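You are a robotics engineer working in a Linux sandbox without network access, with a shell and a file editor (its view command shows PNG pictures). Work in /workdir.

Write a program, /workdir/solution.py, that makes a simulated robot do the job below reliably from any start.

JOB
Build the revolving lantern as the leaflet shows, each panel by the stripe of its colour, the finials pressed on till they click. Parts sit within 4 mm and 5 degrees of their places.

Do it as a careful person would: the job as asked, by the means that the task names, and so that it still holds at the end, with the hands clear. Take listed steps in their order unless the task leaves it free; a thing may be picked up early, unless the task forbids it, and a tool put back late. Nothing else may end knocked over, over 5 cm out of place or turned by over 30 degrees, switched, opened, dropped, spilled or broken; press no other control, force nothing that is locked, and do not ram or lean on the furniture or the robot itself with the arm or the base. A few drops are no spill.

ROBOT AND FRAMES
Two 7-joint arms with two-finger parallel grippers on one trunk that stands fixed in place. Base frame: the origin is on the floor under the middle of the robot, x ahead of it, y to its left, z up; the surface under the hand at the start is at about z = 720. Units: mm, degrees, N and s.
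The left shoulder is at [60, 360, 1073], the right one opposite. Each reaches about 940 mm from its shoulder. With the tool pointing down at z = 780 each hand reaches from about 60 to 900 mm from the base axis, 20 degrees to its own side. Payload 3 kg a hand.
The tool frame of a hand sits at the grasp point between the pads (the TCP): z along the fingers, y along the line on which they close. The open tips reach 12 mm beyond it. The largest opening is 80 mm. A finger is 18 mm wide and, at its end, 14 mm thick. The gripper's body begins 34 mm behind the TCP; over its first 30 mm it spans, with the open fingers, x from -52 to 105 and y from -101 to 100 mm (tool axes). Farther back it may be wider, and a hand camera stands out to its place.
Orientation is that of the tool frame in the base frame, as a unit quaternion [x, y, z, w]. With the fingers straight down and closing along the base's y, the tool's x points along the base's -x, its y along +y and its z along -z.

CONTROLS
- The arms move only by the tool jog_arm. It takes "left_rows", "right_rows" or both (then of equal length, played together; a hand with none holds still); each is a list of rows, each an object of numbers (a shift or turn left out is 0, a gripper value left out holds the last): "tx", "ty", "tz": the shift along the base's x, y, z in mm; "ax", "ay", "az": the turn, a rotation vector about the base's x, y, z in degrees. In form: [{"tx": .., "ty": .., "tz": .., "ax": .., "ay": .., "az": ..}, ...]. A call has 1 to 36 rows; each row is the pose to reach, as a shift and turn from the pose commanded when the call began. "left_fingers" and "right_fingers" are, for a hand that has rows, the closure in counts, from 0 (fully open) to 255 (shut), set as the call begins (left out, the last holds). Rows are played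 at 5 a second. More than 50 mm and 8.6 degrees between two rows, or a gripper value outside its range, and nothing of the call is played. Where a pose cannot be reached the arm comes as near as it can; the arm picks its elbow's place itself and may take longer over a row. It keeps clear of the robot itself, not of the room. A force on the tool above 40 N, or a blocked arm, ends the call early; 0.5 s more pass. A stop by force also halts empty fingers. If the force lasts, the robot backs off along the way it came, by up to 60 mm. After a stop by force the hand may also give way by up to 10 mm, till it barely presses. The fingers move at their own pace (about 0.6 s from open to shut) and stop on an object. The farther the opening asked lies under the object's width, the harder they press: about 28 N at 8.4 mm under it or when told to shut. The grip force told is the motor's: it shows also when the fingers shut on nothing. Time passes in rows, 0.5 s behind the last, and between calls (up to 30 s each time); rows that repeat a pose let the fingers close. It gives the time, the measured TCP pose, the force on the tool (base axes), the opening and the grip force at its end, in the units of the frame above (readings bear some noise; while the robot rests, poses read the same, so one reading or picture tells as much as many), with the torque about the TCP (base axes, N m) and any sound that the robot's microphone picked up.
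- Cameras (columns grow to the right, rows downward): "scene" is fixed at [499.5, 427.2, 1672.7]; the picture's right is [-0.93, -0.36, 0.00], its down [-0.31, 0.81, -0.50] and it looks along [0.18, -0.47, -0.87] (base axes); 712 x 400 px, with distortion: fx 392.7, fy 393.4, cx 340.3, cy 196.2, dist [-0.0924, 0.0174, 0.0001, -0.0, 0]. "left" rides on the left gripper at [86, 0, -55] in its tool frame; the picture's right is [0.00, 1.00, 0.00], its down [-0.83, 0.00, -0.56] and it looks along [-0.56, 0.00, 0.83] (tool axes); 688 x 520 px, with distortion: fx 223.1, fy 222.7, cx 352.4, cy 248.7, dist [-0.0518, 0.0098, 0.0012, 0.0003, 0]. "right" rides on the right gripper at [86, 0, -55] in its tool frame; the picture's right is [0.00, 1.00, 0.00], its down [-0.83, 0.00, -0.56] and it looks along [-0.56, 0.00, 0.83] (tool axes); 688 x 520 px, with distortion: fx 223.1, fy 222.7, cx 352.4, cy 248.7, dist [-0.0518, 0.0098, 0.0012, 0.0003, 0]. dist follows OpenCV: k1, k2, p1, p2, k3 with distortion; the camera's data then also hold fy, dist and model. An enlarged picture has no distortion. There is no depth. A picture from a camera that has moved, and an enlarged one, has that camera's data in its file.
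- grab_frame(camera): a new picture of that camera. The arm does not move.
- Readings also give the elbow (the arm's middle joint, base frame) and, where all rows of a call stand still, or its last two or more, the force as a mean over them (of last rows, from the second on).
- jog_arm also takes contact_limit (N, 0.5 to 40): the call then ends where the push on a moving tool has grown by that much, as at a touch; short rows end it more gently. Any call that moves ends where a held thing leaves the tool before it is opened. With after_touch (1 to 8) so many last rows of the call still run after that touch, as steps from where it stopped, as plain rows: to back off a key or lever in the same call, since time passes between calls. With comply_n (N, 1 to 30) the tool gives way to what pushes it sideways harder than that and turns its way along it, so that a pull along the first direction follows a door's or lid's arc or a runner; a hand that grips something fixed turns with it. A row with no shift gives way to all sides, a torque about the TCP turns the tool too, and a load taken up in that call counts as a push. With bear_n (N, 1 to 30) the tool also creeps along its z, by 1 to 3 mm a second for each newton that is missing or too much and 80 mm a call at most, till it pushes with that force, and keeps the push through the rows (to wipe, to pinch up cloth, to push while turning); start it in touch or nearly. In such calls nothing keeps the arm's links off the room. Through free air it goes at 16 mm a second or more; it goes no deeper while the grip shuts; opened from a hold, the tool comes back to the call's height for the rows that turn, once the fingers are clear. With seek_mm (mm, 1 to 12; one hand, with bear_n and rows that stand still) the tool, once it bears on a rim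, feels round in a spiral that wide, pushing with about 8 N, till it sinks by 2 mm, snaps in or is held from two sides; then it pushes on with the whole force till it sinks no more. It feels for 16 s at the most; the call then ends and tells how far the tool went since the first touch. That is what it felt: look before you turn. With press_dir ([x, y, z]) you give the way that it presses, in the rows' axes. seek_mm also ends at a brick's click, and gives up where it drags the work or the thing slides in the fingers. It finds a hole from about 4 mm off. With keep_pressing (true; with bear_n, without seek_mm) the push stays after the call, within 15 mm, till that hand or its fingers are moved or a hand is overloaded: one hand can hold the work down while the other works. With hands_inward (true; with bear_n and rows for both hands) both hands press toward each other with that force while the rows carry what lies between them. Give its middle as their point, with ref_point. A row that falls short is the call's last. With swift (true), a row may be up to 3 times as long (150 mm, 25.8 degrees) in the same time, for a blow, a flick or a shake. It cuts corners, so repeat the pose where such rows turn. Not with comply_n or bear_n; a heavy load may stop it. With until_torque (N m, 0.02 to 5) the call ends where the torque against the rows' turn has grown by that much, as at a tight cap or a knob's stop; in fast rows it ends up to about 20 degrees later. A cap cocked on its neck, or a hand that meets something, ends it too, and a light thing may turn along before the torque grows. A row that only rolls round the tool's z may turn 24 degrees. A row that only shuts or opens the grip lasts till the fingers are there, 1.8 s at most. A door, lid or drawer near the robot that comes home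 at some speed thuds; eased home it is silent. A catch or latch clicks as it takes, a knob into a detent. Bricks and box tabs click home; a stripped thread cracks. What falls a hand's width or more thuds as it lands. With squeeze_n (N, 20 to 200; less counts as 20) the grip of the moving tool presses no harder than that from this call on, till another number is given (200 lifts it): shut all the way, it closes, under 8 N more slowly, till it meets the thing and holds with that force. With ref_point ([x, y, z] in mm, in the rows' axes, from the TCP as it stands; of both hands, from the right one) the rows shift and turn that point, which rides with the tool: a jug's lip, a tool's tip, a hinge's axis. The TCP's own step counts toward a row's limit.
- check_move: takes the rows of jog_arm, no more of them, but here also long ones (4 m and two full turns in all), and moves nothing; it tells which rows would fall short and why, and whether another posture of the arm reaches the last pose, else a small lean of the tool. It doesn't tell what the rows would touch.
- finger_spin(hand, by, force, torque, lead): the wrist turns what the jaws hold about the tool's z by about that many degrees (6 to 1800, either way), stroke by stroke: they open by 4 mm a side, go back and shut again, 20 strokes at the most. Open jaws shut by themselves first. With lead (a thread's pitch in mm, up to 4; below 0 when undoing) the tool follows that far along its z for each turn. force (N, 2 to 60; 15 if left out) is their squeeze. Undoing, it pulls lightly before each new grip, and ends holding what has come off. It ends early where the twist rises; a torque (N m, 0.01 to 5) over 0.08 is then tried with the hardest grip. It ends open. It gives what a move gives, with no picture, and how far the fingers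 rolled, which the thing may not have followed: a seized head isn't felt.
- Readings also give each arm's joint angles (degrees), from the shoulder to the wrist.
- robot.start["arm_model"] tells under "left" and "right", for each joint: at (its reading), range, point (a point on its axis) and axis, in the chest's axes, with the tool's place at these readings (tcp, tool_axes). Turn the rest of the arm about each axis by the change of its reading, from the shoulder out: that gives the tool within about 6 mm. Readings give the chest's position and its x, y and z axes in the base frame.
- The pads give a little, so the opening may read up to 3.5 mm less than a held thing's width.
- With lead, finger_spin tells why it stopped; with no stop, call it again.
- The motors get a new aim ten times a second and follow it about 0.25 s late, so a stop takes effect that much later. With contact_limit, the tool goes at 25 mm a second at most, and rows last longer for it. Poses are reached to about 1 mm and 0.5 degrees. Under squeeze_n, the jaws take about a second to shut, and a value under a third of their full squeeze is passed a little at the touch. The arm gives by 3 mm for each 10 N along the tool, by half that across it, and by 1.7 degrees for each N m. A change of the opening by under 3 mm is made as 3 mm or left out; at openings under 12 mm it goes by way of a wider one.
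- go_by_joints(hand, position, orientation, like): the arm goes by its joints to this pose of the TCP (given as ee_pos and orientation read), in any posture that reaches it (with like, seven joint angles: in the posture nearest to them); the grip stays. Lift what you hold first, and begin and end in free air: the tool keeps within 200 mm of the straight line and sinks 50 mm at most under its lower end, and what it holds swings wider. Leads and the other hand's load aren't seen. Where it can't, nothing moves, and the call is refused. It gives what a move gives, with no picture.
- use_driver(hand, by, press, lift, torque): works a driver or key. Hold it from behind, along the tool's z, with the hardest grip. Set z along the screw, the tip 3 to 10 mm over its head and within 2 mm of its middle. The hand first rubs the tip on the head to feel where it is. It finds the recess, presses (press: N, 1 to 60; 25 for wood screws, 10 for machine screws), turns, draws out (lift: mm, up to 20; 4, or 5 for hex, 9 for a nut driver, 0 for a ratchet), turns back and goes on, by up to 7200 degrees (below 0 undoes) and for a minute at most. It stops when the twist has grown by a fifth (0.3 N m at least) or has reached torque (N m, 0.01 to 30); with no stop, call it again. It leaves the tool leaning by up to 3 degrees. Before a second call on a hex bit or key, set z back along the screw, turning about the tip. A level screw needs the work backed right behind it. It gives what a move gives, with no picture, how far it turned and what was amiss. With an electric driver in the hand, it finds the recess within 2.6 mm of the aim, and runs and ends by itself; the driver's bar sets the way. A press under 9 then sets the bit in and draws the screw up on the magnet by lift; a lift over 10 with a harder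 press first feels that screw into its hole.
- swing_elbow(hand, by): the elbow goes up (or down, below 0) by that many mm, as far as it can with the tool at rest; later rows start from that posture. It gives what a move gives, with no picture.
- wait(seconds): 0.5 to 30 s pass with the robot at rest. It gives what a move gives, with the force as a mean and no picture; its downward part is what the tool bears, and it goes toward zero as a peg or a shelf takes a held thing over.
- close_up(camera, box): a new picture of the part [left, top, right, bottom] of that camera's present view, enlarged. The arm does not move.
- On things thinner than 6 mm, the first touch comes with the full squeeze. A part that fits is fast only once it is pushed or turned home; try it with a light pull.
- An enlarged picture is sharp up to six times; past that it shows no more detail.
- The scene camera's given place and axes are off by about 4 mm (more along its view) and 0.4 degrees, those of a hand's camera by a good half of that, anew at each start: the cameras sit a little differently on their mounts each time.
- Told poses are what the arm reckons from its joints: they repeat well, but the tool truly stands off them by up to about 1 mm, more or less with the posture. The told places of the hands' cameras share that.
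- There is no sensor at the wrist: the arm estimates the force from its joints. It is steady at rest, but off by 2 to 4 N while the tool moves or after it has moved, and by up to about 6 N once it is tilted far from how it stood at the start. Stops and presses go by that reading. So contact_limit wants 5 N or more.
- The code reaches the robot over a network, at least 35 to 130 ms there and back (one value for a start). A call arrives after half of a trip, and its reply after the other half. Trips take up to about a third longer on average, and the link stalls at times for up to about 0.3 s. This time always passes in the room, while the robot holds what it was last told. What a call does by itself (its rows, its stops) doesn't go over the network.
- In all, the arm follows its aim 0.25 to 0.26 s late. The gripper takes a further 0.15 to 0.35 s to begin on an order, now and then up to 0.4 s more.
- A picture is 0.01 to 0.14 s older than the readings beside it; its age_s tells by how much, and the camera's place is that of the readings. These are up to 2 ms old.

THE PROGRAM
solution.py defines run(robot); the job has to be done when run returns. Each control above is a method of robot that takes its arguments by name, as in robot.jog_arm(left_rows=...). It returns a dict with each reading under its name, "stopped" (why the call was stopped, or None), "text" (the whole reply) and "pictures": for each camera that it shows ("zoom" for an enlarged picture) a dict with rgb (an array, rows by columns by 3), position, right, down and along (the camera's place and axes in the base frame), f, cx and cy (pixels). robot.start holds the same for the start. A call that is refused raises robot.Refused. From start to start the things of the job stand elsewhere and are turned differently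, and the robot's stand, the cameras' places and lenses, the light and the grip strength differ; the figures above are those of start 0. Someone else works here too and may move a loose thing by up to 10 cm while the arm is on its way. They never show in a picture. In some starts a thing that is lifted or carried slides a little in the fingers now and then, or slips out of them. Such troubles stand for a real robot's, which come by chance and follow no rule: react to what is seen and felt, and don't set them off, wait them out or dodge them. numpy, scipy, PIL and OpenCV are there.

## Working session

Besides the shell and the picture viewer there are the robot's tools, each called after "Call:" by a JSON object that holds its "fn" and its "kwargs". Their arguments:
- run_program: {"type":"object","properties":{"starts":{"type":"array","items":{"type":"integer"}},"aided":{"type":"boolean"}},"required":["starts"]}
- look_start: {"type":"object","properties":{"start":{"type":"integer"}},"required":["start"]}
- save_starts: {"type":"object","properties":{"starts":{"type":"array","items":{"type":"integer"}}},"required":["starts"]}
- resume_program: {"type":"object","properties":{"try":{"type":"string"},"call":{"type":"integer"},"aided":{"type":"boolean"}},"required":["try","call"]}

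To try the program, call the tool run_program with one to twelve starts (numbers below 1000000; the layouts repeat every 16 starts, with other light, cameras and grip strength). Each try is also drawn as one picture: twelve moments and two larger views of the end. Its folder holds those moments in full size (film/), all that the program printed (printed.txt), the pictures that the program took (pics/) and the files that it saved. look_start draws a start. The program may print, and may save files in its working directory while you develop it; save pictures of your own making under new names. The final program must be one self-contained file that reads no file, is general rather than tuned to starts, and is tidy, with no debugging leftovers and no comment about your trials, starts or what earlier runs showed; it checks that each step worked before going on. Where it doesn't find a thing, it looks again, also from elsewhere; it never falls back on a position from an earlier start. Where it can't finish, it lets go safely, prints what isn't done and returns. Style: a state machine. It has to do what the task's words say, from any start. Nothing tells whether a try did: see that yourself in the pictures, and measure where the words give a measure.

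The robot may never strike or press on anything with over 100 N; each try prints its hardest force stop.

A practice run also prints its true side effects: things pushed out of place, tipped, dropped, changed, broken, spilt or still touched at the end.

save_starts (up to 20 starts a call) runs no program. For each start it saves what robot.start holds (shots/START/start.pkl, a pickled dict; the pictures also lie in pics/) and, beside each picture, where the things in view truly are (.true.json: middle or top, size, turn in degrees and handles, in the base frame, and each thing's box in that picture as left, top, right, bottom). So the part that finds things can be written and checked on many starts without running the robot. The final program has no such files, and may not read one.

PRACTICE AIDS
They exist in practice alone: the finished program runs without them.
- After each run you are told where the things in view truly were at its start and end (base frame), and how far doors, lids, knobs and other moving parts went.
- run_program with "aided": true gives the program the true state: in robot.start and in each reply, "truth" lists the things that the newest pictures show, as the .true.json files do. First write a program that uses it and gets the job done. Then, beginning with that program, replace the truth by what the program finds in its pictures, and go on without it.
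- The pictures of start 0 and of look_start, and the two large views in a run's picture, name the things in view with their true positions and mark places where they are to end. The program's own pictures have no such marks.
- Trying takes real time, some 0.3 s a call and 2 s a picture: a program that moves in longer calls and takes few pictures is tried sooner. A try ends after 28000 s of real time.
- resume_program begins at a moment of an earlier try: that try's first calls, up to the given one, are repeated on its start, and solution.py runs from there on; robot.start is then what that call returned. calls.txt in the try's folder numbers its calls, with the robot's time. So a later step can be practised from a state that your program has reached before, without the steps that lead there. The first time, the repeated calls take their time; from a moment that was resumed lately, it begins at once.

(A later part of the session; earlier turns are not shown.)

```bash
cd /workdir; grep -E "task|PRINT|found|stopped|aside|elbow" runs/021_start107/log.txt | cut -c1-130 | sed -n '6,60p'; echo; grep -E "task|PRINT|found|stopped|aside|elbow" runs/021_start105/log.txt | cut -c1-130 | tail -14; echo; tail -8 runs/021_start101/log.txt | cut -c1-130
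```

```text
#47 found post [-181.3   69.1    4.8] tilt 90
#54 elbow by 39.07 left 6.19
#75 found tea light [-476.2   46.1   -0.4] tilt 170
#84 found finial [-129.7  101.    14.9] tilt 39
#84 task post [-181.3   69.1    4.8] tilt 90 right c6.7 to [-58.2 -57.8   8. ] tilt 1 z [ 5.8 -2.8 -7.7] [ 7.7 -0.1 -6.4] t=149 re
#86 elbow by 20.99 left 5.37
#90 PRINT RECOVERED 1
#92 PRINT Trouble: DROP 2 at [-183.   69.  160.].
#103 found post [-144.    92.7   13.6] tilt 96
#111 elbow by 36.17 left 6.44
#124 found finial [-104.6   78.4    6.5] tilt 89
#133 elbow by 37.32 left 7.93
#144 found finial [-211.  -191.1   -5.4] tilt 97
#144 task yellow panel [ -44.9 -223.3   58.3] tilt 1 right c3.9 to [ -16.1 -309.8    1. ] tilt 12 z [ -0.2  -0.  -10. ] [ 2.1 -0. 
#167 found red panel [ -50.  -358.2   54.8] tilt 4
#172 elbow by 20.35 left 4.24
#177 found yellow panel [ -31.2 -309.8   57.7] tilt 16
#177 task post [-144.    92.7   13.6] tilt 96 right c16.2 to [-58.2 -57.8   8. ] tilt 1 z [ 1.4 -4.9 -8.6] [ 0.1  9.  -4.3] t=344 
#179 task post [-146.1   88.7   13.9] tilt 96 right c16.2 to [-58.2 -57.8   8. ] tilt 1 z [ 1.4 -4.9 -8.6] [ 0.1  9.  -4.3] t=353 
#184 PRINT RECOVERED 2
#186 PRINT Trouble: DROP 3 at [-161.   36.  127.].
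#197 found post [-188.2   47.3    7.2] tilt 90
#206 task post [-188.2   47.3    7.2] tilt 90 left c15.3 to [-102.3  124.6   10.6] tilt 90 z [ -0.   0. -10.] [  0.  -0. -10.] t=3
#210 task post [-189.6   44.2    9. ] tilt 90 right c11.0 to [-58.2 -57.8   8. ] tilt 1 z [ 2.7 -5.9 -7.6] [ 0.1  7.6 -6.5] t=416 
#222 found post [-130.1  -32.4    6.9] tilt 90
#222 task post [-130.1  -32.4    6.9] tilt 90 left c15.7 to [-102.3  124.6   10.6] tilt 90 z [ -0.  -0. -10.] [  0.  -0. -10.] t=4
#225 elbow by 32.57 left 5.28
#238 found post [-134.2  -29.3    6.9] tilt 90
#238 task post [-134.2  -29.3    6.9] tilt 90 right c18.2 to [-102.3  124.6   10.6] tilt 90 z [ -0.3  -0.1 -10. ] [  0.  -0. -10.]
#250 aside post [-178.3  123.4   10.6] tilt 90 q 0.57 off [ 3.1 -1.1 -0.4]
#250 task post [-178.3  123.4   10.6] tilt 90 left c5.0 to [-58.2 -57.8   8. ] tilt 1 z [ 7.6  0.  -6.5] [ 0.  -6.5 -7.6] t=524 re
#255 task post [-180.3  126.3    9.9] tilt 89 left c5.0 to [-58.2 -57.8   8. ] tilt 1 z [ 7.6  0.  -6.5] [ 0.  -6.5 -7.6] t=538 re
#260 PRINT RECOVERED 3
#262 elbow by 37.26 left 4.94
#283 PRINT The lantern is built.

#236 found post [-540.6 -995.9   85.3] tilt 131
#244 task post [-540.6 -995.9   85.3] tilt 131 right c18.8 to [-103.4  129.6   10.5] tilt 90 z [-7.2 -5.  -4.7] [-4.2  0.  -9.1] t
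   #245 jog_arm stopped=stopped in row 14 (right hand): the force on the tool passed its limit heard=None
#245 PRINT Trouble: the right hand was stopped: stopped in row 14 (right hand): the force on the tool passed its limit at 40 N (th
#273 found post [-360.4 -584.1   32.1] tilt 115
#281 task post [-360.4 -584.1   32.1] tilt 115 right c10.7 to [-58.  -58.1   7.9] tilt 1 z [-6.8 -3.1 -6.6] [ 9.4  0.  -3.5] t=520
   #282 jog_arm stopped=stopped in row 8 (right hand): the force on the tool passed its limit  heard=None
#282 PRINT Trouble: the right hand was stopped: stopped in row 8 (right hand): the force on the tool passed its limit at 40 N (the
#304 elbow by 38.61 left 3.69
#324 PRINT Trouble: a post is lost.
#338 elbow by 33.23 left 4.90
#345 elbow by 37.88 left 3.58
#365 PRINT Trouble: a post is lost.
#366 PRINT Not in place: post.

#157 lower left [-0.2 -0.2 -0.2]
#160 gauge q 0.72 fq 0.72 own [ 0.2 -0.4 -1.2 -1.5 -0.3 -0.1] whole [-0.2 -0.   0.2  0. ]
#160 inspect off 1.36 turned 1.12 at [-58.4 -59.1   7. ]
#160 push_back
#160 finish
#161 PRINT Trouble: the right hand finds no way to [ 420. -470. 1120.].
#161 PRINT The lantern is built.
end t=317 real=576 cpu=93
```

```bash
cd /workdir && wc -l src/*.py dev/*.py && ls runs | tail -30
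```

```text
   206 src/a_geometry.py
   153 src/b_arm.py
   311 src/c_parts.py
   331 src/d_vision.py
   331 src/e_motion.py
   292 src/f_scene.py
   226 src/g_plan.py
   153 src/h_skills.py
   421 src/i_job.py
     8 dev/build.py
     9 dev/calls.py
    49 dev/col1.py
    27 dev/collect1.py
    27 dev/collect2.py
    42 dev/collect3.py
    30 dev/droptest.py
    18 dev/e1.py
    35 dev/e2.py
    30 dev/e3.py
    30 dev/e4.py
    42 dev/e5.py
     5 dev/ed.py
    40 dev/f1.py
    14 dev/grab.py
    47 dev/hooks.py
    33 dev/k1.py
    54 dev/lib0.py
    21 dev/m1.py
    17 dev/m2.py
    31 dev/m3.py
    65 dev/meas.py
    11 dev/mont.py
    35 dev/off.py
    14 dev/ortho.py
    44 dev/p1.py
     9 dev/p2.py
     9 dev/p3.py
    19 dev/p4.py
    35 dev/p5.py
     8 dev/r1.py
    23 dev/r2.py
    37 dev/replay.py
    12 dev/resume.py
    16 dev/s1.py
     7 dev/showD.py
    10 dev/state.py
    25 dev/sum.py
    23 dev/v1.py
    29 dev/v2.py
    29 dev/v3.py
     9 dev/w1.py
    13 dev/w2.py
    16 dev/why.py
  3531 total
018_start17
018_start19
018_start20
018_start21
018_start24
019_start32
019_start33
019_start34
019_start35
019_start36
019_start37
019_start38
019_start39
019_start40
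019_start41
019_start42
019_start43
020_start40
021_start100
021_start101
021_start102
021_start103
021_start104
021_start105
021_start106
021_start107
021_start108
021_start109
021_start110
021_start111
```

```bash
cd /workdir && cat src/i_job.py
```

```text
# ----------------------------------------------------------------------------------------------
# The job as a state machine. Each state is a method that gives the next state.
# ----------------------------------------------------------------------------------------------
MOST_TROUBLES = 8          # in a row, with nothing achieved between them
MOST_FETCHES = 90
ENTRY_TRIES = 5
WELL_PLAY = 15.0           # from a finger in the middle of a well to its wall
PUSHER = pose((-91.8, 0, 25), tool_rotation(0, 30))     # the tool with its tips at the base's side


class Job(Builder):
    def __init__(self, robot):
        super().__init__(robot)
        self.task = None               # the plan that is being carried out
        self.seat = None               # where it leads; None if the thing is only put aside
        self.lookers = []
        self.origin = None             # where the base stood at first
        self.site = None               # where the lantern is built
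        self.left_lying = set()        # finials that can't be stood up where they are
        self.trouble = None
        self.mishap = None             # where something has gone wrong, till that has been looked over
        self.troubles = self.tries = self.fetches = 0

    def run(self):
        state = self.survey
        state = getattr(self, 'first', state)  #dev
        while state:
            self.note("state", name=state.__name__)  #dev
            try:
                state = state()
            except Trouble as trouble:
                print(f"Trouble: {trouble}.")
                self.trouble, self.troubles = trouble, self.troubles + trouble.weight
                state = self.recover if self.troubles <= MOST_TROUBLES else self.finish

    def survey(self):
        self.take_stock()
        self.origin = self.base.pose
        self.site = self.best_site()
        return self.choose

    def best_site(self):
        """Where the base has to stand for the panels to be in reach: as near its place as may be."""
        sites = []
        for drag in DRAGS:
            site = shifted(self.origin, (-drag, 0, 0))
            frame = [Thing(seat.kind, site @ seat.local) for seat in self.seats if seat.step in (4, 5)]
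            self.things += frame
            plans = [self.cheapest([(panel, seat) for panel in self.every(seat.kind)], site)[0]
                     for seat in self.seats if seat.kind in PANELS]
            del self.things[-len(frame):]
            worst = max(plan.cost if plan else np.inf for plan in plans)
            self.note("site", drag=drag, worst=worst)  #dev
            sites.append((worst + 0.05 * drag + 2.0 * (drag > 0) + 3.0 * (drag > 45), -drag, site))
            if worst < 7:
                break
        return min(sites, key=lambda entry: entry[:2])[2]

    def cheapest(self, pairs, base):
        """The cheapest plan for any pair of a thing and a seat, and that seat."""
        best, chosen = None, None
        for thing, seat in pairs:
            plan = self.plan(thing, self.seat_places(seat, base), best.cost - 0.5 if best else np.inf)
            if plan:
                best, chosen = plan, seat
        return best, chosen

    def footprint(self):
        """The room that the lantern takes, from where the base stands to where it is to stand."""
        block = box((-80, 80), (-80, 80), (0, 185))
        return [block.moved(frame) for frame in (self.base.pose, self.site, self.origin)]

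    def plan_aside(self, thing, upright):
        """Plans to put a thing where there is room around it, and tells whether that can be done."""
        spots = self.free_spots(thing, self.footprint(), upright)
        self.task = spots and self.plan(thing, spots)
        return bool(self.task)

    def choose(self):
        """Decides what is to be moved next, and how."""
        empty = [seat for seat in self.seats if not seat.thing]
        self.task, self.seat, self.tries = None, None, 0
        if any(thing.in_doubt for thing in self.things):
            return self.look_again
        if self.mishap is not None:
            return self.look_around
        if not empty or self.fetches > MOST_FETCHES:
            return self.push_back
        to_drag = len(empty) == len(self.seats) and distance(self.base.pose, self.site) > 8
        for thing in sorted(self.loose(FINIAL), key=lambda thing: tilt_of(thing.pose)):
            in_the_way = least_gap(thing.skin(), self.footprint()) < 39
            if in_the_way or (tilt_of(thing.pose) > 20 and thing not in self.left_lying):
                if self.plan_aside(thing, True):
                    return self.approach
                self.left_lying.add(thing)
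        for thing in self.loose(FINIAL):
            if least_gap(thing.skin(), self.footprint()) < 39 and self.plan_aside(thing, False):
                return self.approach
        for thing in self.loose(TEA_LIGHT) + self.loose(CAROUSEL):
            if to_drag and least_gap(thing.skin(), self.footprint()) < 8 and self.plan_aside(thing, True):
                return self.approach
        if to_drag:
            self.task = self.plan(self.base, Places(self.site @ self.base.kind.symmetries[:1]))
            if self.task:
                return self.approach
        supports = [thing.support for thing in self.things]
        for seat in [seat for seat in empty if seat.step == empty[0].step]:
            parts = [thing for thing in self.loose(seat.kind) if thing not in supports]
            self.task, self.seat = self.cheapest([(thing, seat) for thing in parts], self.base.pose)
            if self.task:
                return self.approach
        return self.unblock

    def unblock(self):
        """Plans to lean a panel that bars the way to the next part on another, or to shift the part."""
        seat = next(seat for seat in self.seats if not seat.thing)
        places = self.seat_places(seat, self.base.pose)
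        panels = [panel for kind in PANELS for panel in self.loose(kind)]
        movable = [panel for panel in panels if panel not in [other.support for other in panels]]
        for count, part in itertools.product((1, 2), self.loose(seat.kind)):
            near = sorted(movable, key=lambda panel: distance(panel.pose, part.pose))
            for panel, *more in itertools.combinations(near[:3], count):
                if not self.plan(part, places, without=[panel] + more):
                    continue
                uprights = [other for other in panels if other not in [panel] + more and not other.support]
                uprights.sort(key=lambda other: (round(other.pose[0, 3] / 30), distance(other.pose, panel.pose)))
                for frame, support in ((frame, other) for other in uprights
                                       for frame in self.leaning_places(panel, other)):
                    self.task = self.plan(panel, Places(frame @ panel.kind.symmetries))
                    before, panel.pose = panel.pose, frame
                    freed = self.task and self.plan(part, places, without=more)
                    panel.pose = before
                    if freed:
                        self.task.support = support
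                        return self.approach
        for part in self.loose(seat.kind) if seat.kind not in PANELS + (CROWN,) else ():
            may_stand, may_lie = seat.kind not in STANDS, seat.kind is FINIAL or tilt_of(part.pose) > 45
            if (may_stand and self.plan_aside(part, True)) or (may_lie and self.plan_aside(part, False)):
                self.failures.append(self.task.place.tool)
                return self.approach
        raise Trouble(f"no {seat.kind.name} can be brought to its place")

    def look_again(self):
        """Finds the things whose places are in doubt."""
        if self.base.in_doubt:
            self.find_lantern()
            if len(self.lantern()) == 1 and distance(self.base.pose, self.site) > DRAGS[-1]:
                self.origin = self.base.pose
                self.site = self.best_site()
        for thing in [thing for thing in self.things if thing.in_doubt]:
            self.seek(thing)
        return self.choose

    def look_around(self):
        """Looks whether the loose things around a mishap are still where they were."""
        centre, self.mishap = np.r_[self.mishap[:2], BOARD_TOP], None
        hand = min(self.hands, key=lambda hand: np.linalg.norm(hand.arm.shoulder - centre))
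        near = [thing for kind in KIT for thing in self.loose(kind)
                if np.linalg.norm(thing.middle() - centre) < 260]
        middles = np.array([centre] + [thing.middle() for thing in near])
        halves = [middles[(middles[:, 1] - middles[:, 1].mean()) * side >= 0] for side in (1, -1)]
        views = self.tour([(hand, [middles] + halves, azimuth, 65, 340) for azimuth in (170, 10)])
        for thing in near:
            believed, best = thing.pose, self.best_views(thing, views, 2)
            quality = self.measure(thing, best, (2, 2, 0.7, 1, 1, 3), (5.0,)) if best else 1.0
            self.note("around", thing, q=quality, n=len(best))  #dev
            thing.pose, thing.in_doubt = believed, quality < GOOD_FIT
        return self.choose

    def approach(self):
        """Brings the hand over the thing and makes sure that the thing is still there."""
        hand, thing, pick = self.task.hand, self.task.thing, self.task.pick
        self.note("task", thing, plan=self.task)  #dev
        self.fetches += 1
        self.travel(hand, pick.above, pick.posture, pick.opening)
        thing.in_doubt = not self.confirm(thing, hand)
        tool = thing.kind.twin(thing.pose, pick.frame) @ self.task.grip.tool
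        if thing.in_doubt or distance(tool, pick.tool) > 3.5 or angle_between(tool, pick.tool) > 4:
            thing.views = []
            return self.choose
        pick.tool = tool
        return self.drag if thing is self.base else self.grasp

    def grasp(self):
        task = self.task
        self.grip(task.hand, task.thing, task.grip, task.pick.tool)
        self.rise(task.hand, task.pick.rise)
        return self.carry

    def drag(self):
        """Draws the base to the site, with a finger in each of its wells."""
        hand, tool = self.task.hand, self.task.pick.tool
        self.glide(hand, [shifted(tool, 12 * UP)], step=8.0, rest=0, contact_limit=TOUCH)
        self.glide(hand, [shifted(tool, -2 * UP)], step=2.0, contact_limit=TOUCH)
        if hand.pose[2, 3] > tool[2, 3] + GIVE:
            raise Trouble("the fingers don't go into the wells")
        way = (self.site - self.base.pose)[:3, 3] * (1, 1, 0)
        self.base.in_doubt = True
        reply = self.glide(hand, [shifted(hand.pose, way + WELL_PLAY * unit(way) - UP)], step=3.0, contact_limit=25)
        self.note("push", off=hand.pose[:3, 3] - tool[:3, 3], way=way, reply=reply)  #dev
        self.base.pose = shifted(self.base.pose, way)
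        self.glide(hand, [shifted(hand.aim, 1.5 * UP - 4 * unit(way))], rest=0)
        self.rise(hand, PICK_RISE)
        return self.choose

    def carry(self):
        hand, place = self.task.hand, self.task.place
        self.travel(hand, place.above, place.posture)
        if not self.seat:
            return self.set_down
        entry = self.seat.entry(self.base.pose)
        points = apply(entry, self.seat.kind.skin[::1 + len(self.seat.kind.skin) // 24] * (1, 1, 0.3) + 3 * UP)
        self.lookers = self.post_watcher(hand, points, place.tool)
        return self.line_up

    def set_down(self):
        """Puts a thing aside and sees how it has come to stand."""
        hand, thing, place = self.task.hand, self.task.thing, self.task.place
        self.glide(hand, [shifted(place.tool, 10 * UP)], step=10.0, rest=0, contact_limit=TOUCH)
        self.glide(hand, [place.tool], step=2.5, contact_limit=TOUCH)
        self.let_go(hand, place.opening)
        thing.support = self.task.support
        self.left_lying.discard(thing)
        if thing.support:
            thing.pose, thing.in_doubt, thing.support.in_doubt = place.frame, True, True
            return self.choose
        if tilt_of(thing.pose) < 30 and thing.kind not in STANDS:
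            thing.pose = flat_pose(*thing.pose[:2, 3], BOARD_TOP, yaw_of(thing.pose))
        view = self.picture(hand, thing.skin(), 30)
        quality = self.measure(thing, [view], (4, 4, 0.3, 0.3, 0.3, 15), (8.0, 4.0))
        self.note("aside", thing, views=[view], q=quality, off=thing.pose[:3, 3] - place.frame[:3, 3])  #dev
        thing.views, thing.in_doubt = [view], quality < GOOD_FIT
        return self.choose

    def sight(self):
        """Measures the held part; if it has slid far, the way to its seat has to be planned anew."""
        hand, before = self.task.hand, self.task.hand.hold
        if self.gauge(hand.load, self.seat, self.lookers, hand) < GOOD_FIT - 0.15:
            hand.hold = before
            raise Trouble(f"the {self.seat.kind.name} isn't in the hand as it should be")
        if angle_between(self.seat.kind.twin(before, hand.hold), hand.hold) > 7:
            raise Trouble(f"the {self.seat.kind.name} has turned in the fingers")

    def line_up(self):
        """Steers the part, by what the cameras see, to just over its seat."""
        hand, thing = self.task.hand, self.task.thing
        for height in (6.5, 3.5):
            self.sight()
            entry = self.seat.entry(self.base.pose)
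            over = thing.pose[2, 3] - entry[2, 3]
            if over > height + 8 or angle_between(thing.kind.twin(entry, thing.pose), thing.pose) > 2:
                self.steer(hand, shifted(entry, max(over - 1.5, height + 4) * UP), step=5.0)
            self.steer(hand, shifted(entry, height * UP), step=5.0, contact_limit=TOUCH)
        for height in (2.3, 1.1):
            self.slide(hand, entry[:3, 3] + height * UP)
        self.note("lined", off=thing.pose[:3, 3] - entry[:3, 3], turn=turn_vector(thing.kind.twin(entry, thing.pose)[:3, :3] @ thing.pose[:3, :3].T))  #dev
        return self.enter

    def enter(self):
        """Lowers the part a little way into its seat, and backs out if it doesn't go in."""
        hand, thing = self.task.hand, self.task.thing
        entry, sink = self.seat.entry(self.base.pose), min(5.0, self.seat.depth - 1.5)
        self.heard = ""
        reply = self.slide(hand, entry[:3, 3] - sink * UP, step=1.3, contact_limit=TOUCH)
        self.sight()
        depth = self.depth_in(thing, self.seat)
        self.note("enter", depth=depth, reply=reply)  #dev
        if depth > sink - 2.6:
            return self.press if thing.kind is FINIAL else self.lower
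        self.rise(hand, 11.0, UP)
        self.tries += 1
        if self.tries >= ENTRY_TRIES:
            raise Trouble(f"a {thing.kind.name} doesn't go into its seat")
        return self.line_up

    def lower(self):
        """Lowers the part to the bottom of its seat; where it sticks, it is eased and set right."""
        hand, thing = self.task.hand, self.task.thing
        way_in = self.task.place.rise - self.seat.hover - 0.2
        for force in (TOUCH, TOUCH + 3, TOUCH + 6):
            bottom = self.seat.entry(self.base.pose)[:3, 3] - way_in * UP
            if thing.pose[2, 3] > bottom[2] + 10:
                self.slide(hand, bottom + 6 * UP, step=4.0, rest=0, contact_limit=force + 2)
            if thing.pose[2, 3] < bottom[2] + 12:
                self.slide(hand, bottom, step=1.5, contact_limit=force)
            self.note("lower", left=thing.pose[:3, 3] - bottom)  #dev
            if thing.pose[2, 3] < bottom[2] + max(GIVE, self.seat.depth / 12):
                return self.release
            self.rise(hand, 2.0, UP)
            self.sight()
            entry = self.seat.entry(self.base.pose)
            self.steer(hand, shifted(entry, (thing.pose[2, 3] - entry[2, 3]) * UP), contact_limit=force)
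        raise Trouble(f"a {thing.kind.name} sticks in its seat")

    def press(self):
        """Presses a finial home. If it doesn't click, the finger tips bear on it from above."""
        hand, thing = self.task.hand, self.task.thing
        rest = self.seat.depth - self.depth_in(thing, self.seat)
        clicked = self.push_down(hand, rest + PRESS_TRAVEL - 1) or self.push_down(hand, PRESS_TRAVEL + 4)
        self.note("press", clicked=clicked, depth=self.depth_in(thing, self.seat))  #dev
        self.let_go(hand, self.task.place.opening)
        thing.pose = shifted(self.seat.entry(self.base.pose), -self.seat.depth * UP)
        if not clicked:
            tips = pose(apply(thing.pose, FINIAL.top), hand.aim[:3, :3]) @ pose(-FINGER_TIP * UP)
            self.glide(hand, [shifted(tips, 25 * UP), shifted(tips, 8 * UP)], opening=4.0, contact_limit=TOUCH)
            clicked = self.push_down(hand, 8 + PRESS_TRAVEL + 3)
            self.rise(hand, PICK_RISE, UP)
        if not clicked:
            print("A finial was pressed hard, but no click was heard.")
            return self.inspect
        self.seat.thing, self.troubles = thing, 0
        return self.choose

    def release(self):
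        self.let_go(self.task.hand, self.task.place.opening)
        return self.inspect

    def inspect(self):
        """Makes sure that the part sits in its place, by a second look if the first leaves doubt."""
        thing, seat, hand = self.task.thing, self.seat, self.task.hand
        released = thing.pose
        for last_look in (False, True):
            thing.pose = released
            quality = self.gauge(thing, seat, self.lookers)
            off, turned = self.misfit(seat, thing)
            self.note("inspect", thing, off=off, turned=turned, at=(inverse(self.base.pose) @ thing.pose)[:3, 3])  #dev
            if quality > GOOD_FIT - 0.1 and off < PLACE_SHIFT and turned < PLACE_TURN:
                seat.thing, self.troubles = thing, 0
                return self.choose
            if not last_look:
                self.face(hand, thing.skin()[::8], heading(hand.pose[:3, 0]) + 45, 40, 220,
                          period=90, alone=False)
        thing.sunk, thing.in_doubt = self.depth_in(thing, seat) + seat.hover, quality < GOOD_FIT - 0.1
        self.task = None
        raise Trouble(f"a {thing.kind.name} doesn't sit in its place")

    def get_clear(self):
        """Lifts the working hand out of where it was working."""
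        hand, task = self.task.hand, self.task
        if hand.load and not hand.holds():
            self.set_fingers(hand, task.place.opening)
            hand.load = None
        near = [stance.above[2, 3] for stance in (task.pick, task.place)
                if np.linalg.norm((stance.above - hand.pose)[:2, 3]) < 25]
        self.rise(hand, max([10.0] + [height - hand.pose[2, 3] for height in near]), UP)

    def recover(self):
        """Gets clear after a trouble, and goes on with what is in the hand or looks again."""
        if self.site is None:
            return self.survey
        if not self.task:
            return self.choose
        hand, self.tries = self.task.hand, 0
        self.failures.append((self.task.place if hand.load else self.task.pick).tool)
        self.get_clear()
        if not isinstance(self.trouble, NoWay):
            self.mishap = hand.pose[:3, 3]
        if isinstance(self.trouble, LanternMoved):
            self.find_lantern()
        if not hand.load:
            self.task.thing.in_doubt = not isinstance(self.trouble, NoWay)
            return self.choose
        places = (self.seat_places(self.seat, self.base.pose) if self.seat
                  else Places(self.task.place.frame @ hand.load.kind.symmetries))
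        plan = self.replan(self.task, places)
        if not plan or self.troubles % 3 == 0:
            back = self.replan(self.task, self.way_back())
            plan, self.seat = (back, None) if back else (plan, self.seat)
        if not plan:
            raise Trouble(f"there is no place for the {hand.load.kind.name} in the hand")
        self.task = plan
        return self.carry

    def way_back(self):
        """The place that the thing in the hand was taken from."""
        return Places(self.task.pick.tool @ self.task.hand.hold, rises=self.task.pick.rise)

    def push_back(self):
        """Pushes the lantern, by the near side of its base, to where the base stood at first."""
        self.task, forward = None, self.origin[:3, 0]
        hand = self.left if self.base.pose[1, 3] > 0 else self.right
        tool = pose(self.base.pose[:3, 3], self.origin[:3, :3]) @ PUSHER
        for short in (4.0, 0.0, 0.0):
            way = (self.origin - self.base.pose)[:3, 3] * (1, 1, 0)
            self.note("push", way=way, yaw=yaw_of(self.base.pose) - yaw_of(self.origin))  #dev
            ahead = way @ forward
            if ahead < 1.5:
                break
            self.travel(hand, shifted(tool, -25 * forward), opening=FULL_OPENING)
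            self.glide(hand, [shifted(tool, -2 * forward)], step=6.0, rest=0, contact_limit=25)
            aside = np.clip(way - ahead * forward, -0.4 * ahead, 0.4 * ahead)
            self.glide(hand, [shifted(tool, (ahead - min(short, ahead / 2)) * forward + aside)],
                       step=3.0, contact_limit=25)
            for thing in self.lantern():
                thing.pose = shifted(thing.pose, (hand.aim - tool)[:3, 3] * (1, 1, 0))
            tool = hand.aim
            self.glide(hand, [shifted(tool, -25 * forward)])
            self.find_lantern()
        return self.finish

    def finish(self):
        """Puts back what is still held, takes the hands away and tells what isn't done."""
        for hand in sorted(self.hands, key=lambda hand: hand.load is None):
            try:
                if hand.load:
                    self.get_clear()
                plan = hand.load and self.replan(self.task, self.way_back())
                if plan:
                    self.travel(hand, plan.place.above, plan.place.posture)
                if hand.load:
                    self.glide(hand, [shifted(hand.aim, -300 * UP)], step=4.0, contact_limit=TOUCH)
                    self.let_go(hand, self.task.place.opening)
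                self.withdraw(hand)
            except Trouble as trouble:
                print(f"Trouble: {trouble}.")
        missing = [seat.kind.name for seat in self.seats if not seat.thing]
        print("Not in place: " + ", ".join(missing) + "." if missing else "The lantern is built.")


def run(robot):
    Job(robot).run()
```

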